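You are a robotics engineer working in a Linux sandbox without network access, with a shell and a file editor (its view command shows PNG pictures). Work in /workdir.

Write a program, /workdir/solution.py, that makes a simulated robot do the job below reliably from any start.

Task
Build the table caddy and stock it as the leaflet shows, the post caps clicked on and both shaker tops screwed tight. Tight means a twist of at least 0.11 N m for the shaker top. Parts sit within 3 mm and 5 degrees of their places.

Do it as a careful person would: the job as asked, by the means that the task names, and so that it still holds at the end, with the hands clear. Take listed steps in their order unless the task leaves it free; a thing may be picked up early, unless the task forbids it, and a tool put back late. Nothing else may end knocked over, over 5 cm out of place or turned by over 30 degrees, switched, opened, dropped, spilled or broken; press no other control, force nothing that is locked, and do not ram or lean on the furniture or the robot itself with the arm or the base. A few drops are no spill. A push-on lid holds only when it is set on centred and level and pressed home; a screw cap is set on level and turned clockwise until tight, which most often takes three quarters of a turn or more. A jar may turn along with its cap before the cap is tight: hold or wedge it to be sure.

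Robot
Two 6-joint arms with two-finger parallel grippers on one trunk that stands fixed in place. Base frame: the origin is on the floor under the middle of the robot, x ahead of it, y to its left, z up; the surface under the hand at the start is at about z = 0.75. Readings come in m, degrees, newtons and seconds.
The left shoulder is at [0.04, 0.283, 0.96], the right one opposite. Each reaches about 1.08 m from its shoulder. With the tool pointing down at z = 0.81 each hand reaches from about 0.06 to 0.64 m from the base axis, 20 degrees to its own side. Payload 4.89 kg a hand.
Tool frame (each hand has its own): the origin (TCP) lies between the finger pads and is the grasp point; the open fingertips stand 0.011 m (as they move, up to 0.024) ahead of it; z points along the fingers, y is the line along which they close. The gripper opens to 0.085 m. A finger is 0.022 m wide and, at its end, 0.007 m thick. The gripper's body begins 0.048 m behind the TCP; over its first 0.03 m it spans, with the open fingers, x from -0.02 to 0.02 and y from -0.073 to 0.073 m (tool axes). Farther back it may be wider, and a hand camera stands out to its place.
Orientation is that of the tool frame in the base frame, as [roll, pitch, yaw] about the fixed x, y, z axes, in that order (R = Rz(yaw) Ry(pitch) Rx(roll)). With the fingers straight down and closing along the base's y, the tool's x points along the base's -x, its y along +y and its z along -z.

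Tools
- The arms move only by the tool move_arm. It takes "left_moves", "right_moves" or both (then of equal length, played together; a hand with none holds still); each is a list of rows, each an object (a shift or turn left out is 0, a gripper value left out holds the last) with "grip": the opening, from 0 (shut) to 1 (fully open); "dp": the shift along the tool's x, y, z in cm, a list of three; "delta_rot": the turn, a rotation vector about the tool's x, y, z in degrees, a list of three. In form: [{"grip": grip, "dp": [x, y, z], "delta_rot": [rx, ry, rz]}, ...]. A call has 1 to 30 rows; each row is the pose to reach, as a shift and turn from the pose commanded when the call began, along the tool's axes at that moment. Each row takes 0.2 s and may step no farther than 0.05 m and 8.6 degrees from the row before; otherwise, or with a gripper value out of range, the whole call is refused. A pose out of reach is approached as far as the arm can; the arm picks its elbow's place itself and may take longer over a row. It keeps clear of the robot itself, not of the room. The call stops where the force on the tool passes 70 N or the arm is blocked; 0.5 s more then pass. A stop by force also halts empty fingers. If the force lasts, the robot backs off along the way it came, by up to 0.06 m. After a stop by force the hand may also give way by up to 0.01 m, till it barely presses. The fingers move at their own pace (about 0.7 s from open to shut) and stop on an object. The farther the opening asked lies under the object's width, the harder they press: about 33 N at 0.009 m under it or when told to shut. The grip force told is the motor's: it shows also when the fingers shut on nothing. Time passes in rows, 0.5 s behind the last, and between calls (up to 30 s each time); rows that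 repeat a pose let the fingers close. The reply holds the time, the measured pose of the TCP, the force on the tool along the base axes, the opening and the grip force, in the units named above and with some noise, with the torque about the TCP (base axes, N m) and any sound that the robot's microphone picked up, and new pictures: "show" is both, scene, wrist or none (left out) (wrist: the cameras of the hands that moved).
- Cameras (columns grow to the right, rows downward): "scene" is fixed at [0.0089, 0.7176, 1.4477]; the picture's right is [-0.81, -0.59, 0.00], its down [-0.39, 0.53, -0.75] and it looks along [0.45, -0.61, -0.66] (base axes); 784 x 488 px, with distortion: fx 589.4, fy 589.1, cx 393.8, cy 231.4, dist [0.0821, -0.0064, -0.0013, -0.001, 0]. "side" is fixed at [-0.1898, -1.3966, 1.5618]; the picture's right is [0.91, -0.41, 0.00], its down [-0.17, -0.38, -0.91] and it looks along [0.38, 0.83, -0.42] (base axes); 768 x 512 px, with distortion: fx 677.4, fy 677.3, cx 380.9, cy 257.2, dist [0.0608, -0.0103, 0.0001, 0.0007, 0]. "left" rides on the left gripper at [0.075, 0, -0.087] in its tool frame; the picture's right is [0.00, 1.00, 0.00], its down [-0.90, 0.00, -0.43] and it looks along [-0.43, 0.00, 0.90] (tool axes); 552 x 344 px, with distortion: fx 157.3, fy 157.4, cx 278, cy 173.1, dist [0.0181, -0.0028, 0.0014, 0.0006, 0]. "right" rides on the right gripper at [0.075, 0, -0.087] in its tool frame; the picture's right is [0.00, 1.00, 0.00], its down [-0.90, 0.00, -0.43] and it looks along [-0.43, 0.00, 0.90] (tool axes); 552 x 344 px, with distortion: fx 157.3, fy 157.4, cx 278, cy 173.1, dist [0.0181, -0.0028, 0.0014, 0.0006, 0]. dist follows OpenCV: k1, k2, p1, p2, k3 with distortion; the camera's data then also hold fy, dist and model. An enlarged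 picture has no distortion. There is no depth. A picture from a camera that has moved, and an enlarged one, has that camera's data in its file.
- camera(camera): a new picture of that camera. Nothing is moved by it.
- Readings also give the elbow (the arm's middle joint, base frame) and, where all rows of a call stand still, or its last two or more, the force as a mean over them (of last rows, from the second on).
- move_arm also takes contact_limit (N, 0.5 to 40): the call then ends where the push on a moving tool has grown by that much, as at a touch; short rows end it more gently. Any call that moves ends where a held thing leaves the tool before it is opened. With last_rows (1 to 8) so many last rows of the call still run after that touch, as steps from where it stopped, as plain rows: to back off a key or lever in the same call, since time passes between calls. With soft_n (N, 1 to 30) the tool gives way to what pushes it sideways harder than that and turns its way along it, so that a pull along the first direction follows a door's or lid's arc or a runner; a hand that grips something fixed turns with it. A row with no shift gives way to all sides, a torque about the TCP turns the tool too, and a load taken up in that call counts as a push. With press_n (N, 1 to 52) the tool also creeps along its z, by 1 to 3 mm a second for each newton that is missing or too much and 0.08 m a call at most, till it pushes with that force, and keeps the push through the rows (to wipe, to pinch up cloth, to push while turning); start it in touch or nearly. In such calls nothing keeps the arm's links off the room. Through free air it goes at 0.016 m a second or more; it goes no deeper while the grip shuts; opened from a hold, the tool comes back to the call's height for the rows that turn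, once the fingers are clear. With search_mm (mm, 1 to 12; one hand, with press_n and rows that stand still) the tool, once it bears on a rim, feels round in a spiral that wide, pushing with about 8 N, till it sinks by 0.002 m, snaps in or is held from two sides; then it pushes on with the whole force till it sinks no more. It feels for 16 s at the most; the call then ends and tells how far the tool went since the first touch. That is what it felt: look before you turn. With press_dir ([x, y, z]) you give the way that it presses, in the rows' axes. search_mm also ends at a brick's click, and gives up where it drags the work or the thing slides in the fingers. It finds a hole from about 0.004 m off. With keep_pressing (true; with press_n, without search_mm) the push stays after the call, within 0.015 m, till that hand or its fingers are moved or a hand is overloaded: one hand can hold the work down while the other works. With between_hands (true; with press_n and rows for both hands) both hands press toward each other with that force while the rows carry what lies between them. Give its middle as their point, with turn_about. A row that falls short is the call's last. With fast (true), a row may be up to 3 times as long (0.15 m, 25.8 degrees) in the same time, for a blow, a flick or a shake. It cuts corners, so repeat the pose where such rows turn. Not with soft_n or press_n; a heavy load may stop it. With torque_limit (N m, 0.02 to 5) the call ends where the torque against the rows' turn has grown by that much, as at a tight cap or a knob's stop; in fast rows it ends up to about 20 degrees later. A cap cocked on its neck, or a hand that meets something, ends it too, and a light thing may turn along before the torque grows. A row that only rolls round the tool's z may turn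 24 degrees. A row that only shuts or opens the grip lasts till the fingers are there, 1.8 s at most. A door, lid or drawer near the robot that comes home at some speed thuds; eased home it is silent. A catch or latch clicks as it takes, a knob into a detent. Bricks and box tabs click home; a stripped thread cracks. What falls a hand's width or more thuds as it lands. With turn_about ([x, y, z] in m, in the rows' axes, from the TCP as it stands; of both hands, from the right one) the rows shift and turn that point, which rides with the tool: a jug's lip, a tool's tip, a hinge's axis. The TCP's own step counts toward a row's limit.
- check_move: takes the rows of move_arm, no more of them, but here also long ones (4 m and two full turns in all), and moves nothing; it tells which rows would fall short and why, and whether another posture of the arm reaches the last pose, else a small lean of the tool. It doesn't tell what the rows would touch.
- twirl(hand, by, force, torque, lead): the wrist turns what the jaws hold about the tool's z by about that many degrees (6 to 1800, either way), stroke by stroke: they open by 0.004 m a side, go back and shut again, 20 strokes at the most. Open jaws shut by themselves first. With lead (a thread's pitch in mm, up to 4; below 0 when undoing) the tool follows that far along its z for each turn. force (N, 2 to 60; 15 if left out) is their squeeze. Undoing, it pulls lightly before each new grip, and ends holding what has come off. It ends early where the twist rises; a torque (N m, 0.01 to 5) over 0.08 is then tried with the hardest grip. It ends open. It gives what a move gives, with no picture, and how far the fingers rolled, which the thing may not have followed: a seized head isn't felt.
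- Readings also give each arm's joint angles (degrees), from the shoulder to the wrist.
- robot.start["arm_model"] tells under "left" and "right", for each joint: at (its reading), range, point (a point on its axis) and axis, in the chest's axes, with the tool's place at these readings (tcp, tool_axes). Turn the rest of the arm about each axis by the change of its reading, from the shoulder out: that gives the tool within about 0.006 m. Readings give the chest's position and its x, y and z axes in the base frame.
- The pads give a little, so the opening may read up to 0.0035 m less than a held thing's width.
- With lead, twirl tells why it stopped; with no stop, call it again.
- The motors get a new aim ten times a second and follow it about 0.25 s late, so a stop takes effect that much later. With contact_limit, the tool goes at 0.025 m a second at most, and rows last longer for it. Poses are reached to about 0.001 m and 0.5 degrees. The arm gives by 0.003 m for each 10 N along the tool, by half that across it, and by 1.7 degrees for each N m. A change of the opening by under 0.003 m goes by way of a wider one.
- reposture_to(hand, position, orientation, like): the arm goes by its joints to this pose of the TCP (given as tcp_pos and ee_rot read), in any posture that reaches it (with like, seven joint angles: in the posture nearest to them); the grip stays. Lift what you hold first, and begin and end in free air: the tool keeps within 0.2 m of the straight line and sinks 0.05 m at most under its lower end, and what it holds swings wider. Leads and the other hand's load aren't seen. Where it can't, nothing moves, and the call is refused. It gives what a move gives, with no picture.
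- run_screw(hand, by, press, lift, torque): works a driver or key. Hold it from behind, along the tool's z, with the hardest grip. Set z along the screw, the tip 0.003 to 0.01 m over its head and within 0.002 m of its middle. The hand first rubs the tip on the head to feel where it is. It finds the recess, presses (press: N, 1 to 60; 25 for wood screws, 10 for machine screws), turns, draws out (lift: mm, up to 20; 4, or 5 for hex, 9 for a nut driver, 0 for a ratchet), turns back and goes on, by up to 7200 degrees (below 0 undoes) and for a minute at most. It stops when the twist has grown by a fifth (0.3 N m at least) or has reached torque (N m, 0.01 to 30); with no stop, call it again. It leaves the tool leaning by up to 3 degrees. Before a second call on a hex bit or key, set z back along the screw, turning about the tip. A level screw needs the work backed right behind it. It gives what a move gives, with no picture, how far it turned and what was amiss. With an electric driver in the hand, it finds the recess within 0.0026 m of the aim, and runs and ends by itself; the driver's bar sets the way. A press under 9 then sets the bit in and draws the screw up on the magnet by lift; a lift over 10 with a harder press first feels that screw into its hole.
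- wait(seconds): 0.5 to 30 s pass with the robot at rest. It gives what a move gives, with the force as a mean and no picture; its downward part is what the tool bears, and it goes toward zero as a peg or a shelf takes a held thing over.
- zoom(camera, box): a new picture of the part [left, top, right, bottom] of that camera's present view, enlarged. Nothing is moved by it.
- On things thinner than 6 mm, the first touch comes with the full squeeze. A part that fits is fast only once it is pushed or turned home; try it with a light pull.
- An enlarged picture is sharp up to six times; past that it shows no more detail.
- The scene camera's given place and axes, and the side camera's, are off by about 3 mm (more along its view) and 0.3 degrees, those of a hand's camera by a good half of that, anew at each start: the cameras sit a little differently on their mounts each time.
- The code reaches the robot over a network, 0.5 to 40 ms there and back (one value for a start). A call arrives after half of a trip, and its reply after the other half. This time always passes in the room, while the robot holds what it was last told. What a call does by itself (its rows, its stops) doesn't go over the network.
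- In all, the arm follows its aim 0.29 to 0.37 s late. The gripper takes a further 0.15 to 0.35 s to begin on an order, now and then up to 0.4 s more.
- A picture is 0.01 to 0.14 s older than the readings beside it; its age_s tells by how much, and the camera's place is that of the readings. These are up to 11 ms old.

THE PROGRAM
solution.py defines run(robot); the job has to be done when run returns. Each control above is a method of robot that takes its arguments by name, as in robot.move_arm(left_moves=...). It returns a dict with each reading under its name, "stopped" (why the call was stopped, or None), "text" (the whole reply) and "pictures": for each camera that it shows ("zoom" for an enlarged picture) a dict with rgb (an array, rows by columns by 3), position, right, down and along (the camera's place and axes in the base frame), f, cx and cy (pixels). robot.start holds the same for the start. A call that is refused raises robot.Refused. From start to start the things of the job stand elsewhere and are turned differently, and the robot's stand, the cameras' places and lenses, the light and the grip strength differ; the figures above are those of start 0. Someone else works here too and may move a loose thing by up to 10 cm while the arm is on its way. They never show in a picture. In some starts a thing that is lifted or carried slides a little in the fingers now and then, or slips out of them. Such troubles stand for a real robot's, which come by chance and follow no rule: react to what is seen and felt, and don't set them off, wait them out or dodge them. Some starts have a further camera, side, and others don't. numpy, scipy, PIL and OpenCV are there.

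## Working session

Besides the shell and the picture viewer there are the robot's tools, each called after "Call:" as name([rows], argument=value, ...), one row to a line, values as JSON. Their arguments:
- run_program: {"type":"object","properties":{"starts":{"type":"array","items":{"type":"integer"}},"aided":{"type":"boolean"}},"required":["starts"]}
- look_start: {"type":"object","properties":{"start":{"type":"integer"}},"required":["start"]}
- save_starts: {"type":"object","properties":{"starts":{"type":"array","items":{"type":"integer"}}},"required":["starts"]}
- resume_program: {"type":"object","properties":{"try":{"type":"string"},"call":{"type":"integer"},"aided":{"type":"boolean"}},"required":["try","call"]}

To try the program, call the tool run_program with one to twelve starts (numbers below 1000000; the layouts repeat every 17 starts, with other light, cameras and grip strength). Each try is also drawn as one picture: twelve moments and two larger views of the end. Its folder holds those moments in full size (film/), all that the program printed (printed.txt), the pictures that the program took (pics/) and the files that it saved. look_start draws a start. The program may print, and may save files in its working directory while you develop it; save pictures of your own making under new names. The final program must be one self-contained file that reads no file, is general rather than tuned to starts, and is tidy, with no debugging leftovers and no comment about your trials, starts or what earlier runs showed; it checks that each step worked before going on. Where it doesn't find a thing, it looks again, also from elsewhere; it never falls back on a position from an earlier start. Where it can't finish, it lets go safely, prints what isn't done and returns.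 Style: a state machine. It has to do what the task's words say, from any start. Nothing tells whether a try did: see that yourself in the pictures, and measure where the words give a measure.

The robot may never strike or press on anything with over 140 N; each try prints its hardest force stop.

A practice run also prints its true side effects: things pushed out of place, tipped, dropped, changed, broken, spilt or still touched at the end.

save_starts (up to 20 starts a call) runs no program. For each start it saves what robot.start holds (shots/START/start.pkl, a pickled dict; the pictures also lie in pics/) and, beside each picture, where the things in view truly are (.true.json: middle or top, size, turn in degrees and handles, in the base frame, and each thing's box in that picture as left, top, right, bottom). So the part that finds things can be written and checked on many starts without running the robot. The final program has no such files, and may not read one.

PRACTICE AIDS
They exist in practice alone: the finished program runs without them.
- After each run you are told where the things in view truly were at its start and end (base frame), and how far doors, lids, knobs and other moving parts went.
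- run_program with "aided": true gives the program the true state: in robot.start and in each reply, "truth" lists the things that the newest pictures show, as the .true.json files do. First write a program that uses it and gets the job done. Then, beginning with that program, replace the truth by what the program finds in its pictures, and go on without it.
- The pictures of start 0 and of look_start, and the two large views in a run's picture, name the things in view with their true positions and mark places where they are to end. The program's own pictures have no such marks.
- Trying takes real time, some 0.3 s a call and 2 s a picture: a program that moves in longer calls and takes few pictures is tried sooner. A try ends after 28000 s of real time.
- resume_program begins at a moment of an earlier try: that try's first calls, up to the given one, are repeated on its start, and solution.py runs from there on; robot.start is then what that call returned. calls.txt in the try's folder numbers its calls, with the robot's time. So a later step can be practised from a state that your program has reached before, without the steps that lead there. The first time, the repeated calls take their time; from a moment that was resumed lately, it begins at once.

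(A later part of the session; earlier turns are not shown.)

```bash
cd /workdir; cat dev/src/50_arm.py dev/src/60_world.py
```

```text
# ---------------------------------------------------------------------- arms

OPEN = 0.085
LIMB = 0.065


def fingertip(width):
    """How far the fingertips stand ahead of the TCP at this opening."""
    return np.sqrt(0.0575 ** 2 - (0.037 - (0.0854 - width) / 2) ** 2) - 0.033


@functools.cache
def finger_shape(opening):
    """The two fingers at an opening in whole millimetres."""
    shape, inner, tip = Shape(), opening / 2, fingertip(opening * MM) / MM
    for side in (-1, 1):
        for half, thick, near, far in [(11, 7.5, 0, 5), (11, 10.5, 5, 7.5), (11, 13.5, 7.5, 37), (14, 18, 37, 40.5), (15.5, 34, 40.5, 58)]:
            shape.block((-half, side * inner, tip - near), (half, side * (inner + thick), tip - far))
        shape.block((-19.5, side * (inner - 3), tip - 44), (19.5, side * (inner + 14), -50))
        shape.block((-11.5, side * inner, tip - 58), (11.5, side * min(inner + 44, 73), -55))
    return shape.finish()


def palm_shape():
    """The gripper's body, with the camera and its bracket."""
    shape = Shape(8)
    for low, high in [((-20, -50, -48), (20, 50, -100)), ((-11.5, -73, -55), (11.5, 73, -95)), ((-57, -17, -85), (-31, 17, -125)),
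                      ((62, -15, -85), (98, 15, -118)), ((30, -10, -100), (80, 10, -150))]:
        shape.block(low, high)
    shape.cylinder(39, -230, -88)
    return shape.finish()


PALM = palm_shape()


def hand(width):
    """The hand at an opening, as (shape, pose in the tool frame) pairs."""
    return [(finger_shape(int(round(width / MM))), np.eye(4)), (PALM, np.eye(4))]


class Arm:
    """One arm: its kinematics, and moves along paths given in the base frame."""

    LIMITS = np.array([(-120, 120), (-38, 100), (18, 156), (-50, 255), (28, 152), (-170, 170)])

    def __init__(self, link, name):
        self.link, self.name, self.side = link, name, 1 if name == "left" else -1
        model = link.readings["arm_model"][name]
        points, axis = np.array(model["point"]) + link.readings["chest position"], np.array(model["axis"][1])
        self.shoulder = points[0]
        self.upper, self.fore = (norm(np.cross(points[b] - points[a], axis)) for a, b in ((1, 3), (3, 4)))
        self.offset = (points[5] - points[0]) @ axis
        self.knuckle = norm((points[6] - points[5])[:2])
        self.tool = points[5, 2] - link.readings[name + "_tcp_pos"][2]
        self.aim, self.aim_known = self.tcp, False
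        self.rest = moved(DOWN, (0.42, 0.3 * self.side, 1.1))
        self.parking = moved(DOWN, (0.38, 0.55 * self.side, 1.1))
        self.camera = Camera()
        self.load = None

    def reading(self, what):
        return np.array(self.link.readings[f"{self.name}_{what}"], float)

    @property
    def tcp(self):
        return pose(Rotation.from_euler("xyz", self.reading("ee_rot"), degrees=True).as_matrix(), self.reading("tcp_pos"))

    @property
    def width(self):
        return float(self.reading("gripper_width"))

    @property
    def parked(self):
        return norm((self.aim - self.parking)[:3, 3]) < 0.02

    def posture(self, T):
        """Joint angles (degrees) for tool poses, and the bends of the arm from shoulder to wrist."""
        z = T[..., :3, 2]
        wrist = T[..., :3, 3] - self.tool * z
        out = wrist - self.shoulder
        swivel = np.arctan2(out[..., 1], out[..., 0]) - np.arcsin(np.clip(self.offset / norm(out[..., :2]), -1, 1))
        ahead = np.stack([np.cos(swivel), np.sin(swivel), 0 * swivel], -1)
        across = np.cross(Z, ahead)
        link = unit(np.cross(z, across))
        r, h = np.sum((out - self.knuckle * link) * ahead, -1), (out - self.knuckle * link)[..., 2]
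        bend = np.arccos(np.clip((r * r + h * h - self.upper ** 2 - self.fore ** 2) / (2 * self.upper * self.fore), -1, 1))
        lean = np.arctan2(r, h) - np.arctan2(self.fore * np.sin(bend), self.upper + self.fore * np.cos(bend))
        pitch = lean + bend + np.arctan2(link[..., 2], np.sum(link * ahead, -1))
        splay = math.pi / 2 + self.side * np.arcsin(np.clip(np.sum(z * across, -1), -1, 1))
        back = -T[..., :3, 0]
        roll = self.side * np.arctan2(-np.sum(np.cross(link, back) * z, -1), np.sum(link * back, -1))
        elbow = self.shoulder + self.upper * (np.sin(lean)[..., None] * ahead + np.cos(lean)[..., None] * Z)
        inner = wrist - self.knuckle * link
        aside = self.offset * across
        chain = np.stack([self.shoulder + aside, elbow + aside, elbow, inner - aside, inner, wrist], -2)
        return np.degrees(np.stack([-self.side * swivel, lean, bend, pitch, splay, roll], -1)), chain

    def slack(self, T):
        """Degrees to the nearest joint limit; below 0 where a pose is out of reach or near the trunk."""
        joints, chain = self.posture(T)
        slack = np.minimum(joints - self.LIMITS[:, 0], self.LIMITS[:, 1] - joints).min(-1)
        wrist = chain[..., 4:, :]
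        return np.where(np.all(wrist[..., 0] > np.where(wrist[..., 2] < 1.1, 0.165, 0.11), -1), slack, -1)

    def limbs(self, T):
        """The centres of spheres of radius LIMB that cover the arm from shoulder to wrist."""
        chain, marks = self.posture(T)[1], np.r_[np.linspace(0, 1, 7), 1.5, np.linspace(2, 3, 7), 3.5, 4, 4.5, 5]
        first = np.minimum(marks.astype(int), 4)
        return chain[..., first, :] + (marks - first)[:, None] * (chain[..., first + 1, :] - chain[..., first, :])

    def body(self, width=None):
        """The hand and what it holds, as (shape, pose in the tool frame) pairs."""
        return hand(self.width if width is None else width) + ([(self.load.kind.shape, self.load.held)] if self.load else [])

    def arc(self, A, B):
        """Poses along the straight line from A to B, turning the way that the wrist allows."""
        ends = self.posture(np.stack([A, B]))[0][:, 5]
        tip = swing(A[:3, 2], B[:3, 2])
        count = 1 + int(max(norm(B[:3, 3] - A[:3, 3]) / 0.015, abs(ends[1] - ends[0]) / 4, norm(tip) / 0.05))
        share = np.arange(1, count + 1)[:, None] / count
        path = pose(rotation(share * tip) @ A[:3, :3], A[:3, 3] + share * (B[:3, 3] - A[:3, 3]))
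        roll = ends[0] + share[:, 0] * (ends[1] - ends[0])
        return path @ spin(Z, self.side * (self.posture(path)[0][:, 5] - roll))

    def _rows(self, path, step):
        """The poses of a path, respaced to rows of at most step metres and 8 degrees."""
        path = np.concatenate([[self.aim], path])
        cost = np.maximum(norm(np.diff(path[:, :3, 3], axis=0)) / step, angle_between(path[:-1], path[1:]) / 8)
        marks = np.concatenate([[0], np.cumsum(cost + 1e-9)])
        places = np.interp(np.linspace(0, marks[-1], 1 + math.ceil(marks[-1]))[1:], marks, np.arange(len(path)))
        starts = np.minimum(places.astype(int), len(path) - 2)
        return [blend(path[k], path[k + 1], place - k) for k, place in zip(starts, places)]

    def row(self, T):
        local = inv(self.aim) @ T
        return {"dp": list(local[:3, 3] * 100), "delta_rot": list(np.degrees(turn_between(np.eye(4), local)))}

    def play(self, poses, width=None, **options):
        """One row for each pose.  Tells whether the move ran to its end."""
        while poses:
            count = max(1, np.argmax(np.append(angle_between(self.aim, np.array(poses[:30])) > 170, True)))
            part, poses, before = poses[:count], poses[count:], self.aim
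            rows = [self.row(T) for T in part]
            if width is not None:
                rows[0]["grip"] = float(np.clip(width / OPEN, 0, 1))
            reply = self.link.call("move_arm", **{self.name + "_moves": rows}, **options)
            self.aim = part[-1]
            pressing = "press_n" in options
            short = not pressing and (norm((self.tcp - self.aim)[:3, 3]) > 0.012 or angle_between(self.tcp, self.aim) > 4)
            if reply["stopped"] or pressing or short:
                self._recover_aim(before, pressing or "contact_limit" in options)
            if self.load:
                self.load.pose = self.tcp @ self.load.held
            if reply["stopped"] or short:
                return False
        return True

    def _recover_aim(self, before, straight):
        """After a stop the aim is only known to lie on the line of the move, or near the tool."""
        way = self.aim[:3, 2] if norm(self.aim[:3, 3] - before[:3, 3]) < 1e-4 else unit(self.aim[:3, 3] - before[:3, 3])
        on_line = moved(self.aim, way * (way @ (self.tcp - self.aim)[:3, 3]))
        near = norm((on_line - self.tcp)[:3, 3]) < 2.5 * MM and angle_between(on_line, self.tcp) < 1.5
        self.aim, self.aim_known = on_line if straight and near else self.tcp, False

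    def follow(self, *legs, width=None, step=0.045, rest=1, **options):
        """Move along the legs (poses, or stacks of poses), with a short pause between them."""
        poses, start = [], self.aim
        for leg in legs:
            poses += poses[-1:] + self._rows(np.reshape(leg, (-1, 4, 4)), step)
            self.aim = poses[-1]
        self.aim = start
        return self.play(poses + poses[-1:] * rest, width, **options)

    def grip(self, width):
        self.play([self.aim], width)
        return self.width

    def sync(self):
        """In free air: make the aim exactly known again, by naming a pose outright."""
        if not self.aim_known:
            T = self.tcp
            try:
                reply = self.link.call(
                    "reposture_to", hand=self.name, position=list(T[:3, 3]), like=list(self.reading("joint angles")),
                    orientation=list(Rotation.from_matrix(T[:3, :3]).as_euler("xyz", degrees=True)))
                self.aim, self.aim_known = T, not reply["stopped"]
            except self.link.robot.Refused:
                self.aim = T


class Link:
    """The calls to the robot, with the newest readings and what was heard."""

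    def __init__(self, robot):
        self.robot, self.readings, self.text = robot, dict(robot.start), ""

    def call(self, name, **arguments):
        reply = getattr(self.robot, name)(**arguments)
        self.readings.update(reply)
        self.text = reply["text"]
        return reply



# ------------------------------------------------------- the model of the table

class Part:
    """A thing on the table: where it is believed to be, and, if it is in a hand, how it sits there."""

    def __init__(self, kind, T):
        self.kind, self.pose, self.held, self.placed = kind, T, None, False

    @property
    def middle(self):
        return at(self.pose, self.kind.shape.middle)


class World:
    """The parts, the clutter around them and the two arms; it tells how much room a move has."""

    LAYERS = 84

    def __init__(self, arms):
        self.arms, self.parts = arms, []
        self.set_clutter(np.zeros(GRID.shape[:2]))

    def other(self, arm):
        return self.arms[arm is self.arms[0]]

    def shapes(self, *ignore):
        return [(part.kind.shape, part.pose) for part in self.parts if part not in ignore]

    def set_clutter(self, heights):
        self.clutter = heights
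        filled = (np.arange(self.LAYERS) * CELL <= heights[..., None]) & (heights[..., None] > 0)
        filled[0, 0, 0] = True
        self.room = (ndimage.distance_transform_edt(~filled) * CELL - CELL / 2).astype(np.float32)

    def room_at(self, points):
        """The distance of points from the table and the clutter."""
        above = points[..., 2] - TABLE
        layer = np.clip(np.round(above / CELL).astype(int), 0, self.LAYERS - 1)
        return np.minimum(above, self.room[(*cells(points), layer)] + np.maximum(above - self.LAYERS * CELL, 0))

    def gap(self, body, poses, ignore=(), limit=0.03):
        """For each tool pose, the least gap between the body and the things on the table, up to a limit."""
        gaps = np.full(len(poses), limit)
        for shape, offset in body:
            placed = poses @ offset
            gaps = np.minimum(gaps, self.room_at(apply(placed, np.vstack([shape.probes[::5], shape.hull]))).min(-1))
            for obstacle, T in self.shapes(*ignore):
                gaps = np.minimum(gaps, obstacle.gap(shape, inv(T) @ placed, limit))
        return gaps

    def elbow_room(self, arm, body, poses, other_pose=None, limit=0.04):
        """For each tool pose, the least gap to the other arm, and from this arm's limbs to the clutter."""
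        other = self.other(arm)
        there = other.aim if other_pose is None else other_pose
        mine, theirs = arm.limbs(poses), other.limbs(there)
        gaps = np.minimum(norm(mine[:, :, None] - theirs).min((1, 2)) - 2 * LIMB, self.room_at(mine).min(1) - LIMB)
        for shape, offset in body:
            gaps = np.minimum(gaps, shape.nearest(apply(inv(poses @ offset), theirs), LIMB + limit) - LIMB)
        for obstacle, T in other.body():
            gaps = np.minimum(gaps, obstacle.nearest((mine - (there @ T)[:3, 3]) @ (there @ T)[:3, :3], LIMB + limit) - LIMB)
            for shape, offset in body:
                gaps = np.minimum(gaps, obstacle.gap(shape, inv(there @ T) @ poses @ offset, limit))
        return gaps

    def route(self, arm, goal, width=None):
        """Legs that take the arm to the goal: up, across clear of everything, and down.  None if there is no way."""
        start, body, loads = arm.aim, arm.body(max(arm.width, width or 0)), [a.load for a in self.arms]
        ends = np.minimum(self.gap(body, np.stack([start, goal]), loads), self.elbow_room(arm, body, np.stack([start, goal])))
        if ends[1] < 3 * MM:
            return None
        for margin, detour in itertools.product((0.028, 0.012), (False, True)):
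            for height in [0, *np.arange(0.88, 1.2, 0.04)]:
                up, over = (moved(T, Z * max(height - T[2, 3], 0)) for T in (start, goal))
                vias = [pose(arm.rest[:3, :3], [*arm.rest[:2, 3], max(up[2, 3], over[2, 3])])] * detour
                across = [arm.arc(A, B) for A, B in itertools.pairwise([up, *vias, over])]
                legs = [(arm.arc(start, up), min(ends[0], margin) - 2 * MM), (np.concatenate(across), margin),
                        (arm.arc(over, goal), min(ends[1], margin) - 2 * MM)]
                if (all(arm.slack(leg).min() > min(0, arm.slack(start)) - 0.01 for leg, _ in legs)
                        and all(self.gap(body, leg, loads).min() > least for leg, least in legs)
                        and all(self.elbow_room(arm, body, leg).min() > least for leg, least in legs)):
                    return [legs[0][0]] * int(up[2, 3] > start[2, 3]) + across + [legs[2][0]] * int(over[2, 3] > goal[2, 3])
        return None
```

```bash
cd /workdir; cat dev/src/65_moves.py dev/src/70_grasp.py dev/src/75_hands.py
```

```text
# ------------------------------------------------------------ moving and looking

def bearings(elevations, every=30):
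    """Unit vectors all round, at the given elevations (degrees)."""
    return np.array([at(spin(Z, azimuth) @ spin(Y, -elevation), X) for elevation in elevations for azimuth in range(0, 360, every)])


OVERHEAD, ASLANT = bearings((78, 64)), bearings((55, 42), 15)


class Body:
    """The robot's two arms and cameras, moved with regard to the model of the table."""

    def __init__(self, robot):
        self.link = Link(robot)
        self.arms = self.left, self.right = Arm(self.link, "left"), Arm(self.link, "right")
        self.world = World(self.arms)

    def travel(self, arm, goal, width=None, rest=1):
        """Take the arm to a pose through free air; the other arm makes way if it must."""
        for _ in range(3):
            arm.sync()
            legs, other = self.world.route(arm, goal, width), self.world.other(arm)
            if legs is None and not other.load and not other.parked:
                self.park(other)
            elif legs is None:
                break
            elif arm.follow(*legs, width=width, rest=rest):
                return
        raise Trouble(f"the {arm.name} arm found no way")

    def park(self, arm):
        if not arm.parked:
            arm.sync()
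            legs = self.world.route(arm, arm.parking)
            if legs is None or not arm.follow(*legs, rest=0):
                raise Trouble(f"the {arm.name} arm cannot get out of the way")

    def zoom(self, arm, box):
        picture = self.link.call("zoom", camera=arm.name, box=[float(edge) for edge in box])["pictures"]["zoom"]
        other = self.world.other(arm)
        screens = [(hand(arm.width)[0][0], arm.tcp), *((shape, other.tcp @ T) for shape, T in hand(other.width))]
        return View(picture, arm.camera, arm.tcp, screens)

    def peek(self, arm, point, radius):
        """An enlarged picture of a ball about a point, from where the hand is."""
        local = at(inv(arm.tcp @ CAMERA), point)
        ray = local[:2] / local[2]
        half = FRAME / 2 / np.clip(FRAME[1] / 2 * local[2] / (FOCAL * radius * math.hypot(1, ray[1])), 1, 6)
        centre = np.clip(FOCAL * ray * (1 + 0.018 * ray @ ray) + FRAME / 2 + (2, 1), half, FRAME - half)
        return self.zoom(arm, [*(centre - half), *(centre + half)])

    def stations(self, arm, point, radius, directions, distances, leans=(0, 25)):
        """Reachable tool poses from which the camera has the ball about a point in the free part of its picture."""
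        directions, distances = np.asarray(directions), np.asarray(distances, float)
        eyes = (point + distances[:, None, None] * directions).reshape(-1, 1, 1, 3)
        tips = unit(np.cross(-Z, point - eyes)) * np.radians(leans)[:, None, None]
        R = rotation(tips.reshape(-1, 3)).reshape(len(eyes), -1, 1, 3, 3) @ (spin(Z, np.arange(0, 360, 15)) @ DOWN)[:, :3, :3]
        sight = ((point - eyes)[..., None, :] @ R)[..., 0, :]
        ahead, aside = (np.degrees(np.arctan2(sight[..., k], sight[..., 2])) for k in (0, 1))
        spread = np.degrees(np.arctan(radius / sight[..., 2]))
        poses = pose(R, eyes - R @ CAMERA[:3, 3])[(np.abs(ahead + 3) < np.maximum(24 - spread, 6)) & (np.abs(aside) < 60 - spread)]
        return poses[arm.slack(poses) > 4]

    def effort(self, arm, poses):
        """About how many rows it takes to get to each pose."""
        roll = np.abs(arm.posture(poses)[0][..., 5] - arm.posture(arm.aim)[0][5])
        lean = np.degrees(norm(swing(arm.aim[:3, 2], poses[..., :3, 2])))
        return np.maximum(norm(poses[..., :3, 3] - arm.aim[:3, 3]) / 0.045, (roll + lean) / 8) + 40 / np.clip(arm.slack(poses), 2, 20)

    def has_room(self, arm, T, margin=0.029):
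        """Whether the arm can stand at a pose, given that the other arm makes way if it is free to."""
        other, body = self.world.other(arm), arm.body()
        return (self.world.gap(body, T[None], [a.load for a in self.arms])[0] > margin
                and self.world.elbow_room(arm, body, T[None], None if other.load else other.parking)[0] > margin)

    def in_sight(self, eye, points, ignore=()):
        """The share of the points that nothing hides from the eye."""
        rays = points[:, None] + np.linspace(0.12, 1, 25)[:, None] * (eye - points)[:, None]
        hidden = self.world.room_at(rays).min(1) < 0
        for shape, T in self.world.shapes(*ignore):
            if norm(at(T, shape.middle) - rays).min() < shape.reach + 0.01:
                hidden |= shape.hides(at(inv(T), eye), apply(inv(T), points))
        for arm in self.arms:
            if norm(at(arm.aim, CAMERA[:3, 3]) - eye) > 0.01 and arm.load:
                for shape, T in hand(arm.width):
                    hidden |= shape.hides(at(inv(arm.aim @ T), eye), apply(inv(arm.aim @ T), points))
        return 1 - hidden.mean()

    def go_to_see(self, arm, points, directions, distances, ignore=(), radius=None):
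        """Bring the camera to the handiest place from which the points are in plain sight."""
        middle = (points.min(0) + points.max(0)) / 2
        poses = self.stations(arm, middle, radius or norm(points - middle).max(), directions, distances)
        best, tried = (0, None), []
        for T in poses[np.argsort(self.effort(arm, poses) + 0.1 * (180 - tilt(poses)))]:
            eye = at(T, CAMERA[:3, 3])
            if all(norm(eye - other) > MM for other in tried) and self.has_room(arm, T):
                tried.append(eye)
                best = max(best, (self.in_sight(eye, points, ignore), T), key=lambda entry: entry[0])
                if best[0] > 0.9 or len(tried) > 30:
                    break
        if best[1] is None:
            raise Trouble(f"the {arm.name} camera cannot get a view")
        self.travel(arm, best[1], rest=2)

    def posts(self, arm, base):
        """Close pictures of those posts of the base that the camera has in its field."""
        points = apply(base.pose, np.array([(a * POST[0], b * POST[1], 60) for a, b in CORNERS]) * MM)
        local = apply(inv(arm.tcp @ CAMERA), points)
        inside = np.all(np.abs(local[:, :2]) * FOCAL < local[:, 2:] * (FRAME / 2 - 10), 1)
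        return [self.peek(arm, point, 0.03) for point in points[inside]]

    def calibrate(self, base):
        """Find how both cameras sit on their mounts, and the base's exact place, from widely differing views of its posts."""
        views = []
        for arm in self.arms[::-1]:
            poses = self.stations(arm, at(base.pose, 0.07 * Z), 0.03, bearings((60,)), (0.23, 0.27), (0, 30))
            poses = poses[arm.slack(poses) > 8]
            looks = np.hstack([5 * at(poses, CAMERA[:3, 3]), poses[:, :3, 0], poses[:, :3, 2]])
            novelty, taken = 9 - 0.01 * self.effort(arm, poses), 0
            while taken < 4 and novelty.max() > 0:
                k = novelty.argmax()
                novelty[k] = 0
                if self.has_room(arm, poses[k]):
                    self.travel(arm, poses[k], rest=2)
                    views += self.posts(arm, base)
                    novelty, taken = np.minimum(novelty, norm(looks - looks[k])), taken + 1
        result = fit(BASE.shape, base.pose, views, freedom((3, 3, 0.3), (0.01, 0.01, 2)), self.world.shapes(base),
                     (20, 14, 10, 6, 4, 3, 3), [arm.camera for arm in self.arms])
        base.pose = result.pose
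        return result.support


# --------------------------------------------------------------------- grasps

Grasp = collections.namedtuple("Grasp", "tool width poise")
Plan = collections.namedtuple("Plan", "cost arm grasp tool opening")


def pinch(point, width, bite, lean=0, poise=np.eye(4)):
    """A grasp from above that closes along a part's y, its fingertips reaching past a point by bite (all in mm).

    The hand leans towards the part's x by so many degrees.  Poise is the part's pose, relative to
    its seat, at which it is let go."""
    tool = shift(*np.array(point) * MM) @ spin(Y, lean) @ DOWN @ shift(z=bite * MM - fingertip(width * MM))
    return Grasp(tool, width * MM, poise)


def both_ways(grasps):
    return [grasp._replace(tool=grasp.tool @ spin(Z, turn)) for grasp in grasps for turn in (0, 180)]


def corner_pinches(kind, tip, rise, depth):
    """The handle leaves the fingers only an upper corner of a pack, which is tipped outwards to offer more of it."""
    length, width, height = (kind.shape.high - kind.shape.low) / MM
    poise = shift(z=rise * MM) @ turned(np.eye(4), np.radians(tip) * Y, length / 2 * MM * X)
    grasps = []
    for lean in (14, 22, 30):
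        grasp = pinch((49.3, 0, height + rise - depth), width, 0, lean)
        grasps.append(Grasp(inv(poise) @ grasp.tool @ shift(x=-0.011), grasp.width, poise))
    return both_ways(grasps)


POT_PINCHES = both_ways([pinch((x, 0, SHOULDER), 40.8, 7.3, lean) for x, lean in ((0, 0), (3, 0), (4, 10))])
SETTING_GRASPS = {
    LONG: both_ways([pinch((x, 0, 55), 5, 24) for x in (0, 74, 84)]),
    END: both_ways([pinch((x, 0, 55), 5, 24) for x in (0, 25)]),
    HANDLE: [pinch((0, 0, 150), 5, 44)],
    DIVIDER: both_ways([pinch((x, 0, 55), 5, bite, lean) for x, bite, lean in ((25, 22, 20), (28, 13, 0))]),
    CAP: [pinch((0, 0, 14.5), 24, bite, lean) for bite, lean in ((11, 0), (8, 0), (7, 20), (7, -20))],
    TOP: [pinch((0, 0, 16.3), 35, 10)],
    WAD: corner_pinches(WAD, 2.5, 2, 22),
    CARTON: corner_pinches(CARTON, 3.5, 9, 13),
    **dict.fromkeys(POTS, POT_PINCHES)}


def turns(kind):
    """The turns about its upright axis that leave a part as it was."""
    return spin(Z, np.arange(0, 360, 15 if kind in LIDS else 90 if kind in POTS else 180))


# ------------------------------------------------------------ taking and setting

class Hands(Body):
    """Taking hold of parts and setting them down."""

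    def sweep_gap(self, body, tools, way, lengths, ignore=()):
        """For each tool pose, the least gap on a straight way that starts there."""
        poses = np.stack([moved(tools, way * length) for length in lengths], 1)
        return self.world.gap(body, poses.reshape(-1, 4, 4), ignore, 0.006).reshape(len(tools), -1).min(1)

    def stand_off(self, body, T, way, margin, ignore=(), least=0.0):
        """The first pose on a straight way from T where the body has the margin all round."""
        poses = moved(T, way * np.arange(least, 0.24, 0.006)[:, None])
        return poses[np.argmax(np.append(self.world.gap(body, poses[:-1], ignore, margin) >= margin, True))]

    def takings(self, arm, part, grasp):
        """The ways, as plans, in which the arm can take the part with this grasp."""
        tools = part.pose @ turns(part.kind) @ grasp.tool
        tools = tools[np.min([arm.slack(T) for T in (tools, tools @ shift(z=-0.08), moved(tools, 0.08 * Z))], 0) > 2]
        if len(tools):
            tools = tools[self.sweep_gap(hand(grasp.width), tools, Z, (0, 0.02, 0.045), [part]) > 0.8 * MM]
        plans = []
        for play in (0.014, 0.007):
            if len(tools) and not plans:
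                gaps = self.sweep_gap(hand(grasp.width + play), tools, -tools[:, :3, 2], np.arange(0, 0.1, 0.012))
                costs = 0.05 * self.effort(arm, tools) + 0.006 / np.maximum(gaps, MM)
                plans = [Plan(cost, arm, grasp, tool, grasp.width + play) for cost, tool, gap in zip(costs, tools, gaps) if gap > 1.5 * MM]
        return plans

    def settings(self, arm, part, grasp, seat):
        """The tool poses, and their costs, with which the arm can set the part on its seat with this grasp."""
        tools = seat @ turns(part.kind) @ grasp.poise @ grasp.tool
        tools = tools[np.minimum(arm.slack(tools), arm.slack(moved(tools, 0.12 * Z))) > 2]
        if not len(tools):
            return tools, np.zeros(0)
        gaps = self.sweep_gap(hand(grasp.width + 0.004), tools, Z, np.arange(0, 0.1, 0.016), [part])
        costs = 0.006 / np.maximum(gaps, MM) + 6 / np.minimum(arm.slack(tools), 20)
        return tools[gaps > 0.6 * MM], costs[gaps > 0.6 * MM]

    def plan(self, part, seat, arms):
        """The best way to take a part so that it can be set on its seat; None if there is none."""
        plans = []
        for (rank, grasp), (order, arm) in itertools.product(enumerate(SETTING_GRASPS[part.kind]), enumerate(arms)):
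            handicap = 1.5 * (rank // 2) + 2 * order
            if not plans or handicap + 2.3 < min(plan.cost for plan in plans):
                costs = self.settings(arm, part, grasp, seat)[1]
                plans += [plan._replace(cost=plan.cost + costs.min() + handicap) for plan in self.takings(arm, part, grasp)] if len(costs) else []
        return min(plans, key=lambda plan: plan.cost, default=None)

    def ease(self, arm, goal, limit, step=0.004, **options):
        """Move straight to a pose, stopping at a touch.  Tells whether it got there untouched."""
        return arm.follow(goal, step=step, rest=0, contact_limit=limit, **options)
```

```bash
cd /workdir; cat dev/build.py dev/xd.py dev/x5.py dev/x6.py dev/x7.py; cat tmp/t3.py; cat dev/dv.py
```

```text
import glob,sys
src=''.join(open(f).read() for f in sorted(glob.glob('/workdir/dev/src/*.py')))
src=src.rstrip('\n')+'\n'
open('/workdir/dev/sol.py','w').write(src)
if len(sys.argv)>1:
    tail='' if sys.argv[1]=='final' else '\n\n'+''.join(open(f'/workdir/dev/{a}.py').read()+'\n' for a in sys.argv[1:])
    open('/workdir/solution.py','w').write(src+tail)
print(src.count('\n'),'lines')
import pickle, time, glob, io
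np.set_printoptions(precision=2,suppress=True,linewidth=200)
def desc(T): return '(%.1f %.1f %.1f) yaw %.2f tilt %.2f'%(*(T[:3,3]*1000),heading(T),tilt(T))
def upright(x,y,z,yaw): return shift(x,y,z)@spin(Z,yaw)
def rel(A,B):
    D=inv(A)@B; return 'd=(%.2f %.2f %.2f) r=(%.2f %.2f %.2f)'%(*(D[:3,3]*1e3),*np.degrees(turn_between(np.eye(4),D)))
def fm(a): return 'F=%s M=%s w=%.1f'%(a.reading('contact_force'),a.reading('moment'),a.width*1e3)
def said(L): return ' | '.join(s for s in L.text.split('\n') if not s.startswith(('left_','right_','clock','chest','left joints','right joints')))[:300]
_call=Link.call
def call(self,name,**k):
    self.n=getattr(self,'n',0)+1
    return _call(self,name,**k)
Link.call=call
STATIC={k:v for k,v in globals().items() if isinstance(v,(Kind,Shape))}
STATIC.update({k+'.shape':v.shape for k,v in list(STATIC.items()) if isinstance(v,Kind)})
CLASSES={k:v for k,v in globals().items() if isinstance(v,type) and v.__module__==Kind.__module__}
def ckpt(name,job,**S):
    L=job.link; L.call('wait',seconds=.5); print('CHECKPOINT',name,L.n); L.readings.pop('pictures',None); L.readings.pop('truth',None)
    ids={id(v):k for k,v in {**STATIC,**CLASSES}.items()}; ids[id(L.robot)]='robot'; ids[id(job.world.room)]='room'
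    class P(pickle.Pickler):
        def persistent_id(self,o): return ids.get(id(o))
    with open('ck_%s.pkl'%name,'wb') as f: P(f).dump((job,S))
def restore(robot,name):
    class U(pickle.Unpickler):
        def persistent_load(self,k): return {'robot':robot,'room':None,**STATIC,**CLASSES,**globals()}[k]
    job,S=U(open(name if '/' in name else sorted(glob.glob('/workdir/runs/*/ck_%s.pkl'%name))[-1],'rb')).load()
    job.world.set_clutter(job.world.clutter); return job,S
def settle(a,T,n=3,tol=.15*MM):
    for _ in range(n):
        e=(T-a.tcp)[:3,3]
        if norm(e)<tol: break
        a.play([moved(a.aim,e*min(1,.9*MM/norm(e)))])
def best(b,a,Ts):
    Ts=np.array([T for T in Ts if a.slack(T)>0]); return Ts[np.argmin(b.effort(a,Ts))]
def study(b,a,p):
    W=b.world; V=[]; k=p.kind; rad=max(.04,k.shape.reach*(.75 if k in BOARDS else 1)+.01)
    for i in range(2):
        D=OVERHEAD
        if k in BOARDS: D=[d for d in bearings((62,),15) if (1-2*i)*d@p.pose[:3,1]>.35]
        elif V: D=D[D@unit(V[0].eye-p.middle)<.92]
        b.go_to_see(a,apply(p.pose,k.inside[:8]*[1,1,0]+k.shape.high*Z),D,(.26,.33),[p],rad); V.append(b.peek(a,p.middle,rad))
    if k in BOARDS: T=p.pose; free=freedom((2,1,.3),(2,.02,.7),T)
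    else: T=search(k,p.middle,V,.9)[1]; free=freedom(3,3)
    f=fit(k.shape,T,V,free,W.shapes(p),(10,6,4,3,2)); print(' study',k.name,rel(p.pose,f.pose),'%.2f'%f.support,desc(f.pose)); p.pose=f.pose; return V
def take(b,p,S,arms):
    W=b.world; V=study(b,arms[0],p); pl=b.plan(p,S,arms); a=pl.arm; G=pl.tool
    b.travel(a,b.stand_off(hand(pl.opening),G,-G[:3,2],.014,least=.05),width=pl.opening)
    ok=b.ease(a,G,4); a.follow(G,rest=0) ; print(' down',ok,rel(G,a.tcp),fm(a)); pre=a.tcp; a.grip(0); print(' shut',rel(G,a.tcp),fm(a))
    H=inv(a.tcp)@p.pose; N=inv(G)@p.pose; mid=p.kind.shape.middle
    p.held=moved(N,(at(H,mid)-at(N,mid))*[1,0,1]); a.load=p
    a.follow(b.stand_off(a.body(),a.aim,Z,.012,[p]),step=.012); b.link.call('wait',seconds=1.5); print(' up',fm(a)); return a,pl.grasp
def over(b,a,p,g,S):
    T,c=b.settings(a,p,g,S); T=T[np.argmin(c+.03*b.effort(a,T))]; Q=T@inv(g.tool); 
    G=min((Q@t@inv(p.held) for t in turns(p.kind)),key=lambda G:angle_between(G,T))
    if p.kind in LIDS: G=moved(T,Q[:3,3]-(T@p.held)[:3,3])
    b.travel(a,b.stand_off(a.body(),G,Z,.01,[p])); return G
def letgo(b,a,p,g,S):
    a.grip(g.width+.004); a.load=None; p.pose=S; p.placed=True; print(' open',fm(a))
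    a.follow(b.stand_off(a.body(),a.aim,Z,.015),step=.015)
def check(b,a,p,base):
    V=[]
    for i in range(2):
        b.go_to_see(a,apply(base.pose,[(0,0,.19)]),[d for d in bearings((60,)) if (1-2*i)*d[1]>.2],(.2,.26),radius=.05); V+=b.posts(a,base)
        V.append(b.peek(a,p.middle,p.kind.shape.reach+.01))
    f=fit(BASE.shape,base.pose,V,freedom((2,2,.05),(.01,.01,1)),b.world.shapes(base),(12,8,5,3,3)); D=f.pose@inv(base.pose); print(' base',rel(base.pose,f.pose),'%.2f'%f.support); base.pose=f.pose
    for q in b.world.parts:
        if q.placed: q.pose=D@q.pose
    f=fit(p.kind.shape,p.pose,V,freedom(2,2),b.world.shapes(p),(14,10,6,4,3)); print(' CHECK',p.kind.name,rel(p.pose,f.pose),'%.2f'%f.support); return f.pose
def first(robot):
    b=Hands(robot); l,r=b.arms; W=b.world; L=b.link
    K=dict(base=BASE,mat=MAT,carton=CARTON,wad=WAD,chilli=CHILLI,picks=PICKS,salt=SALT,pepper=PEPPER,top=TOP,cap=CAP,rack=EMPTY_RACK)
    W.parts=[Part(K[n],T) for n,T in pickle.load(open('/workdir/tmp/found0.pkl','rb'))]
    base,rack=W.parts[:2]; base.pose=upright(.48,.1239,.75,-90.4); rack.pose=upright(.4306,.397,.75,-4.47)
    W.parts+=[Part(k,rack.pose@shift(x*MM,y*MM,.008)) for k,x,y in RACK]
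    H=np.zeros(GRID.shape[:2]); H[GRID[...,0]>.68]=.24; W.set_clutter(H)
    print('cal',b.calibrate(base),desc(base.pose),L.readings['clock']); return b
def strain(a,p):
    F,M=a.reading('contact_force'),a.reading('moment'); foot=p.pose[:3,3]
    n=p.pose[:3,1]; arm_=(a.tcp[:3,3]-foot)*Z
    return np.array([F[2],(M+np.cross(arm_,F))@n,F@p.pose[:3,0],F@n])
def thread(b,a,p,G,level,log):
    b.ease(a,moved(G,Z*(level+2*MM)),4); a.play([a.aim]*3); s0=strain(a,p); h=2.; off=np.zeros(2); n=0
    for k in range(40):
        h-=1.1; Q=moved(G,Z*(level+h*MM)+p.pose[:3,:2]@off*MM); a.play([Q]*3); s=strain(a,p)-s0
        log.append('%.1f[%.1f %.1f|%.1f %.2f]'%((a.tcp-G)[2,3]*1e3-level*1e3,*(p.pose[:3,:2].T@(a.tcp-G)[:3,3]*1e3),s[0],s[1]))
        if s[0]>2.5 or abs(s[1])>.13:
            n+=1; h=min(h+2.6,1.6); off=0.35*math.sqrt(n)*np.array([math.cos(2.4*n),math.sin(2.4*n)]); log[-1]+='!'
        elif h<-3: return Q,n
    return None,n
def run(robot):
    b=first(robot); l,r=b.arms; W=b.world; L=b.link; base=W.parts[0]; rng=np.random.default_rng(1)
    for st in STEPS[:4]:
      for k,S0 in st:
        S=base.pose@S0; p=[p for p in W.parts if p.kind is k and not p.placed][0]; print(k.name,L.readings['clock'])
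        a,g=take(b,p,S,[l]); G=over(b,a,p,g,S); levels={HANDLE:[27.5],DIVIDER:[55,27.5]}.get(k,[55])
        for i in range(4):
            bias=np.r_[rng.normal(0,.5,2),0]*MM*(i<3); Q=moved(G,p.pose[:3,:3]@bias)
            for lv in levels:
                log=[]; R,n=thread(b,a,p,Q,lv*MM,log); print('  bias',bias[:2]*1e3,lv,n,' '.join(log[-9:]))
            if i<3: a.follow(moved(G,Z*(levels[0]+5)*MM))
        ok=b.ease(a,moved(G,-Z*1.5*MM),6); print(' ins',ok,rel(G,a.tcp),fm(a))
        letgo(b,a,p,g,S); check(b,a,p,base)
    ckpt('boards',b)
def inhand(b,a,p,tag=''):
    v=b.peek(a,p.middle,p.kind.shape.reach+.006); T=a.tcp@p.held
    f=fit(p.kind.shape,T,[v],freedom((2,.2,2),(.2,3,.2),a.tcp),(),(16,10,6,4,3)); print(' inhand',tag,rel(a.tcp@shift(*at(p.held,p.kind.shape.middle)),a.tcp@shift(*at(inv(a.tcp)@f.pose,p.kind.shape.middle))),'ang %.1f'%angle_between(T,f.pose),'%.2f'%f.support,f.count,f.doubt[:3]*1e3)
    SH.append((v.rgb,v.given,v.focal,v.centre,a.tcp,a.width,p.kind.name,T,f.pose))
SH=[]
def run(robot):
    b,_=restore(robot,'boards'); l,r=b.arms; W=b.world; L=b.link; base=W.parts[0]
    for i,(k,S0) in enumerate(STEPS[4]):
        S=base.pose@S0; p=[p for p in W.parts if p.kind is k and not p.placed][0]; print(k.name,L.readings['clock'])
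        a,g=take(b,p,S,[r,l]); G=over(b,a,p,g,S); inhand(b,a,p)
        G=moved(G,np.array([0,.8,0,1.6][i])*X*MM)
        ok=b.ease(a,moved(G,-Z*MM),3,step=.0015); print(' touch',ok,rel(G,a.tcp),fm(a),said(L))
        if i<2:
          for n in (5,10,15,20,26):
            a.play([a.aim]*6,press_n=n); print(' press',n,rel(G,a.tcp),fm(a),said(L))
        else:
            ok=b.ease(a,moved(G,-Z*9*MM),25,step=.0015); print(' push',ok,rel(G,a.tcp),fm(a),said(L))
        ok=b.ease(a,moved(a.aim,Z*1.5*MM),3,step=.0005); print(' pull',ok,rel(G,a.tcp),fm(a),said(L))
        letgo(b,a,p,g,S); check(b,a,p,base)
    ckpt('caps',b)
    for k,S0 in STEPS[5]:
        S=base.pose@S0; p=[p for p in W.parts if p.kind is k and not p.placed][0]; print(k.name,L.readings['clock'])
        a,g=take(b,p,S,[r,l] if p.pose[1,3]<0 else [l,r]); G=over(b,a,p,g,S); inhand(b,a,p)
        ok=b.ease(a,moved(G,-Z*1.5*MM),3); print(' touch',ok,rel(G,a.tcp),fm(a))
        letgo(b,a,p,g,S); p.pose=check(b,a,p,base)
    ckpt('pots',b); pickle.dump(SH,open('inhand.pkl','wb'))
import sys; sys.path.insert(0,'/workdir/dev')
from dv import *
for s in eval(sys.argv[1]):
    V,truth,C,f=calibrated(s); TP=truth_poses(truth); SV=[v for v in V if v.tag=='survey']; t0=time.time(); out='%d'%s; found=[]
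    H=relief([SV[:8],SV[8:]])
    for n,k,cnt,tries in (('base',BASE,1,2),('rack',FULL_RACK,1,2),('mat',MAT,1,1),('carton',CARTON,1,3),('wad',WAD,1,3),('chilli',CHILLI,1,2),('picks',PICKS,1,3),('salt',SALT,1,3),('pepper',PEPPER,1,6),('top',TOP,2,7),('cap',CAP,4,7)):
        res=[]; big=k in FLAT
        spots=[p for p in blobs(k,SV,H) if big or all(sh.distance(at(inv(T),p)[None])[0]>0.003 for nn,sh,T in found if nn not in('mat',))][:tries]
        for i,p in enumerate(spots):
            vs=facing(SV,p)
            if not vs: continue
            sc,T=search(k,p,vs,0.9); res.append((sc,i,T,1 if big or k is WAD else stands_out(k,T,H)))
        res.sort(key=lambda r:-r[0]-.4*r[3]); out+=' | %s '%n+' '.join('%.2f/%.1f#%d'%(r[0],r[3],r[1]) for r in res[max(0,cnt-2):cnt+1])
        for sc,i,T,_ in res[:cnt]: found.append((n,k.shape,T))
        for nn,T,ok in TP:
            if nn==n or (n=='rack' and nn=='handle'):
                e=min(norm(at(T,SHAPES[nn].middle)-at(r[2],k.shape.middle if n!='rack' else (0,.083,.083))) for r in res[:cnt])*1e3
                if e>7: out+=' ERR%.0f'%e
    print(out[out.index('| carton'):] if 'ERR' not in out[:out.index('| carton')] else out,s,'%.0fs'%(time.time()-t0)); pickle.dump([(n,T) for n,sh,T in found],open(f'tmp/found{s}.pkl','wb'))
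import sys,pickle,json,time
sys.path.insert(0,'/workdir/dev')
from sol import *
from mont import mont
np.set_printoptions(precision=2,suppress=True,linewidth=200)
def overlay(view,items,k=1,gamma=0.75,others=()):
    im=cv2.resize((255*(view.rgb/255.)**gamma).astype(np.uint8),None,fx=k,fy=k,interpolation=cv2.INTER_CUBIC)
    for shape,T in items:
        e=view.edges(shape,T,2,[o for o in others if o[1] is not T])
        if e:
            for uv in view.project(e.points): cv2.circle(im,tuple(int(a) for a in((uv+.5)*k-.5)*16),int(8*k+4),(255,0,255),-1,cv2.LINE_AA,4)
    return im
def upright(x,y,z,yaw): return shift(x,y,z)@spin(Z,yaw)
def desc(T): return '(%.1f %.1f %.1f) yaw %.2f tilt %.2f'%(*(T[:3,3]*1000),heading(T),tilt(T))
def dimfit(make,d0,sig,groups,reaches=(12,8,5,3,3,2)):
    """groups: list of [T, views, free]"""
    d=np.array(d0,float); sig=np.array(sig,float); n=len(d); G=len(groups); st=np.zeros(n+6*G)
    for reach in reaches:
        sh=make(*d); alts=[]
        for k in range(n):
            for e in (1e-3,-1e-3):
                a=make(*(d+e*np.eye(n)[k]))
                if len(a.core)==len(sh.core): break
            alts.append((a,e))
        rows=[];F=[]
        for gi,(T,views,free) in enumerate(groups):
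            for v in views:
                e=v.edges(sh,T,reach)
                if not e: continue
                g=v.gradients(e,at(T,sh.middle))[0]; eye=at(inv(T),v.eye)
                J=np.zeros((len(g),len(st))); J[:,n+6*gi:n+6*gi+6]=g@free
                for k,(a,eps) in enumerate(alts):
                    if len(a.core)==len(sh.core): J[:,k]=((apply(T,a.contour(eye)[0][e.index])-e.points)*g[:,:3]).sum(1)/eps*sig[k]
                rows.append(J);F.append(e)
        J=np.vstack(rows); off=np.vstack([e.offsets for e in F]); w=np.vstack([e.strengths for e in F]); s=np.zeros(len(st))
        for b in np.geomspace(reach/2,max(0.7,reach/5),8):
            q=w*np.exp(-.5*((off-(J@s)[:,None])/b)**2); t=q.sum(1); ww=t/(t+.2)/b**2
            H=J.T@(J*ww[:,None])+np.eye(len(st)); s=np.linalg.solve(H,J.T@(ww*(q*off).sum(1)/(t+1e-9))-st)
        st+=s; d=d+s[:n]*sig
        for gi,g in enumerate(groups):
            m=g[2]@s[n+6*gi:n+6*gi+6]; g[0]=moved(turned(g[0],m[3:],at(g[0],sh.middle)),m[:3])
    print('dims',d,'+-',np.sqrt(np.diag(np.linalg.inv(H)))[:n]*sig,'support %.2f'%np.minimum(t,1).mean(),[desc(g[0]) for g in groups])
    return make(*d)
import glob
DATA={int(d.split('start')[-1]):d for d in sorted(glob.glob('/workdir/runs/01[345]_start*'))}
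def load(s):
    S=pickle.load(open(DATA[s]+'/shots.pkl','rb')); truth=pickle.load(open(DATA[s]+'/truth.pkl','rb')); return S,truth
def views(S,C=None):
    C=C or {'left':Camera(),'right':Camera()}; V=[]
    for p in S:
        T=p['tcp'] if not isinstance(p['tcp'],tuple) else pose(p['tcp'][1],p['tcp'][0])
        v=View(p,C[p['hand']],T); v.tag=p['tag']; v.hand=p['hand']; v.tcp=T; V.append(v)
    return V,C
SHAPES={n:k.shape for n,k in dict(base=BASE,mat=MAT,handle=HANDLE,divider=DIVIDER,cap=CAP,top=TOP,salt=SALT,pepper=PEPPER,chilli=CHILLI,picks=PICKS,wad=WAD,carton=CARTON,**{'long board':LONG,'end board':END}).items()}
KINDS={n:[k for k in globals().values() if isinstance(k,Kind) and k.shape is s][0] for n,s in SHAPES.items()}
def calibrated(s):
    S,truth=load(s); V,C=views(S)
    b=truth[0]; T=upright(*b['centre'][:2],.75,b['yaw'])
    f=fit(SHAPES['base'],T,[v for v in V if v.tag=='base'],freedom((1,1,.2),(0.01,0.01,2)),reaches=(16,10,6,4,3,2),cameras=list(C.values()))
    for h in C: C[h].cast=np.median(np.concatenate([v.hues[::4,150:400:4,:2].reshape(-1,2) for v in V if v.tag=='survey' and v.hand==h]),0)
    return V,truth,C,f
NAMES={'caddy base':'base','handle board':'handle','long board':'long board','end board':'end board','cross divider':'divider','salt pot':'salt','pepper pot':'pepper','chilli pot':'chilli','toothpick pot':'picks','sugar sachet carton':'carton','cream napkin wad':'wad','post cap':'cap'}
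def truth_poses(truth):
    out=[]
    for t in truth:
        n=NAMES[t['name']]; sh=SHAPES[n]; T=upright(*t['centre'],t['yaw']+(180 if n=='wad' else 0))@shift(z=-sh.middle[2])
        out.append((n,T,abs(t['tilt']-(90 if n=='wad' else 0))<4))
    return out
def ortho(SV,h=.77,reg=((.15,.95),(-.7,.78)),px=.0017):
    xs,ys=np.arange(*reg[0],px)[::-1],np.arange(*reg[1],px)[::-1]; G=np.stack([*np.meshgrid(xs,ys,indexing='ij'),np.full((len(xs),len(ys)),h)],-1)
    best=np.argmin([abs(ys-v.eye[1]) for v in SV],0); im=np.zeros(G.shape,np.uint8)
    for k,v in enumerate(SV): im[:,best==k]=cv2.remap(v.rgb,v.project(G).astype(np.float32),None,cv2.INTER_LINEAR)[:,best==k]
    return (255*(im/255.)**.8).astype(np.uint8),lambda P:(int((ys[0]-P[1])/px),int((xs[0]-P[0])/px))
```

View /workdir/start0/pics/000_scene.png

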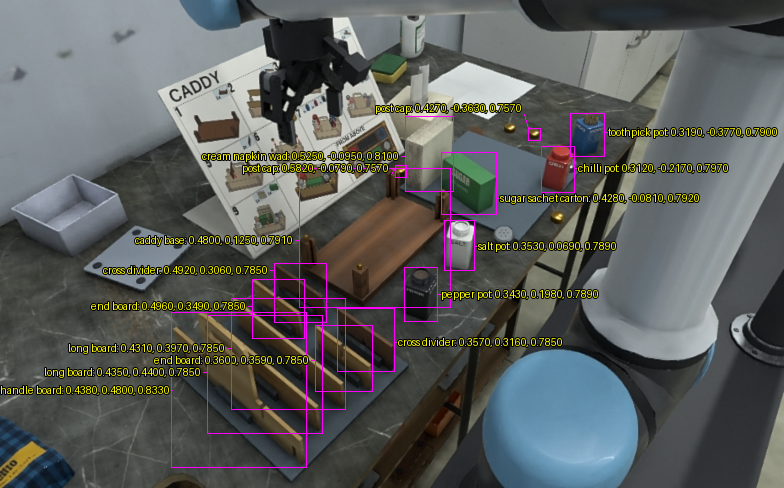

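```bash
cd /workdir; ls runs; ls runs/022_start0 runs/022_start0/film; ls runs/022_start0/pics | tail -30; tail -50 runs/022_start0/printed.txt | cut -c1-220; ls *.png dev/*.png tmp/*.png 2>/dev/null
```

```text
002_start0
003_start0
004_start0
005_start0
006_start0
007_start0
007_start11
007_start12
007_start13
007_start14
007_start16
007_start2
007_start3
007_start5
007_start6
008_start0
009_start0
010_start0
011_start0
012_start0
013_start0
014_start18
014_start19
014_start20
014_start21
014_start22
014_start23
014_start24
014_start25
014_start26
014_start27
014_start28
014_start29
015_start30
015_start31
015_start32
015_start33
016_start0
017_start0
018_start0
019_start0
020_start0
021_start0
022_start0
runs/022_start0:
calls.txt
ck_caps.pkl
film
film.png
pics
printed.txt
solution.py

runs/022_start0/film:
00_0s.png
01_48s.png
02_84s.png
03_120s.png
04_177s.png
05_246s.png
06_342s.png
07_469s.png
08_643s.png
09_752s.png
10_881s.png
11_1011s.png
783_zoom.json
783_zoom.png
785_zoom.json
785_zoom.png
794_zoom.json
794_zoom.png
800_zoom.json
800_zoom.png
801_zoom.json
801_zoom.png
802_zoom.json
802_zoom.png
803_zoom.json
803_zoom.png
804_zoom.json
804_zoom.png
806_zoom.json
806_zoom.png
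807_zoom.json
807_zoom.png
808_zoom.json
808_zoom.png
809_zoom.json
809_zoom.png
810_zoom.json
810_zoom.png
812_zoom.json
812_zoom.png
814_zoom.json
814_zoom.png
 study post cap d=(1.08 -1.42 -1.01) r=(-1.09 -4.53 -27.58) 0.85 (480.3 -353.4 750.0) yaw 20.09 tilt 0.30
 down True d=(-0.52 -0.01 -0.50) r=(-0.01 0.05 0.09) F=[-0.7  0.3 -0.1] M=[ 0.03 -0.03  0.02] w=38.1
 shut d=(-0.52 -0.01 -0.40) r=(-0.01 0.05 0.09) F=[-0.7  0.   0.5] M=[ 0.01  0.01 -0.01] w=23.6
 up F=[ 0.2  0.9 -0.1] M=[ 0.01  0.01 -0.01] w=23.6
 inhand  d=(-0.01 -0.13 -0.25) r=(0.00 0.00 0.00) ang 0.8 0.66 55 [0.11 0.04 0.18]
 touch False d=(0.11 0.05 -2.17) r=(0.01 0.13 -0.12) F=[-0.7  0.4 -0.3] M=[ 0.01 -0.01  0.01] w=23.6 stopped in row 3 (right hand): the force on the tool changed by as much as was asked; the commanded pose now lies on th
 push False d=(-0.16 0.29 -0.87) r=(0.01 0.13 -0.02) F=[-0.1  0.4  1.1] M=[ 0.   -0.01 -0.02] w=23.6 heard: snap | stopped in row 8 (right hand): the force on the tool changed by as much as was asked; the commanded pose 
 pull True d=(-0.16 0.29 -0.87) r=(0.11 0.13 -0.02) F=[ 0.4 -0.1  0.4] M=[-0.03 -0.01 -0.03] w=23.6 
 open F=[ 0.5 -0.7 -0.6] M=[ 0.01 -0.01  0.03] w=27.8
 base d=(-0.10 0.47 0.02) r=(0.01 0.00 -0.30) 0.50
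 CHECK post cap d=(-0.02 0.10 0.71) r=(-0.12 0.54 -0.23) 0.80
post cap 914.2
 study post cap d=(0.15 -0.64 -3.07) r=(1.14 -0.86 -0.32) 0.86 (263.8 -129.3 749.7) yaw 56.51 tilt 0.41
 down True d=(-0.29 -0.41 0.21) r=(-0.03 0.14 -0.09) F=[-0.2 -0.5 -0.3] M=[ 0.   -0.02 -0.03] w=38.0
 shut d=(-0.29 -0.41 0.21) r=(-0.03 0.14 -0.09) F=[-0.5 -0.6  0. ] M=[-0.02  0.02  0.  ] w=23.6
 up F=[-0.2  0.2 -0.9] M=[ 0.01  0.   -0.01] w=23.6
 inhand  d=(0.03 -0.49 -0.31) r=(0.00 0.00 0.00) ang 0.6 0.65 55 [0.1  0.06 0.18]
 touch False d=(0.98 -0.81 -5.01) r=(0.03 0.02 0.08) F=[-0.5  0.5 -1.1] M=[0.01 0.01 0.02] w=23.6 stopped in row 9 (right hand): the force on the tool changed by as much as was asked; the commanded pose now lies on the r
 push True d=(-0.12 0.08 0.09) r=(-0.17 -0.08 0.18) F=[-5.4 -0.5 18.3] M=[-0.05  0.13 -0.01] w=23.6 heard: snap
 pull True d=(-0.12 0.08 0.29) r=(-0.17 -0.08 0.18) F=[-5.4 -1.3 15.7] M=[-0.02  0.13 -0.03] w=23.6 
 open F=[0.2 0.3 0.7] M=[0.   0.01 0.01] w=28.4
 base d=(0.45 0.48 0.01) r=(0.01 0.00 0.37) 0.44
 CHECK post cap d=(0.13 -0.00 0.04) r=(-0.41 -0.03 -4.59) 0.60
CHECKPOINT caps 725
chilli pot 958.3
 study chilli pot d=(0.99 -1.23 -6.91) r=(-0.35 -1.84 91.11) 0.52 (311.7 -217.0 755.9) yaw 96.23 tilt 1.49
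 down True d=(-0.15 0.71 -0.01) r=(0.08 0.13 0.03) F=[ 0.3 -1.  -1.2] M=[-0.07 -0.01  0.02] w=55.1
 shut d=(-0.05 0.72 -0.01) r=(-0.02 0.03 0.03) F=[0.5 0.6 1. ] M=[ 0.01  0.   -0.02] w=41.3
 up F=[-0.6 -0.2 -0.5] M=[ 0.    0.01 -0.01] w=41.3
 inhand  d=(0.47 -0.29 -2.16) r=(0.00 0.00 0.00) ang 0.6 0.55 119 [0.04 0.08 0.13]
 touch False d=(-0.04 0.40 -54.01) r=(-0.16 0.19 -0.15) F=[-0.9 -0.6  0.1] M=[-0.01 -0.01 -0.01] w=41.3
 open F=[-0.4  0.1 -0.2] M=[-0.02  0.01 -0.05] w=45.1
 base d=(-0.00 -0.10 0.03) r=(0.00 0.00 -0.02) 0.46
 CHECK chilli pot d=(2.03 0.80 2.21) r=(1.02 -1.87 -6.46) 0.24
toothpick pot 993.1
 study toothpick pot d=(1.32 -1.30 -7.05) r=(-0.32 0.04 91.72) 0.61 (318.5 -376.5 750.2) yaw -29.24 tilt 0.02
Traceback (most recent call last):
  File "solution.py", line 1328, in run
    a,g=take(b,p,S,[r,l] if p.pose[1,3]<0 else [l,r]); G=over(b,a,p,g,S); inhand(b,a,p)
        ~~~~^^^^^^^^^^^^^^^^^^^^^^^^^^^^^^^^^^^^^^^^^
  File "solution.py", line 1275, in take
    b.travel(a,b.stand_off(hand(pl.opening),G,-G[:3,2],.014,least=.05),width=pl.opening)
    ~~~~~~~~^^^^^^^^^^^^^^^^^^^^^^^^^^^^^^^^^^^^^^^^^^^^^^^^^^^^^^^^^^^^^^^^^^^^^^^^^^^^
  File "solution.py", line 1022, in travel
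    raise Trouble(f"the {arm.name} arm found no way")
<run_path>.Trouble: the left arm found no way
tmp/a.png
tmp/b.png
tmp/m0.png
tmp/m1.png
tmp/m2.png
tmp/m3.png
tmp/m4.png
```

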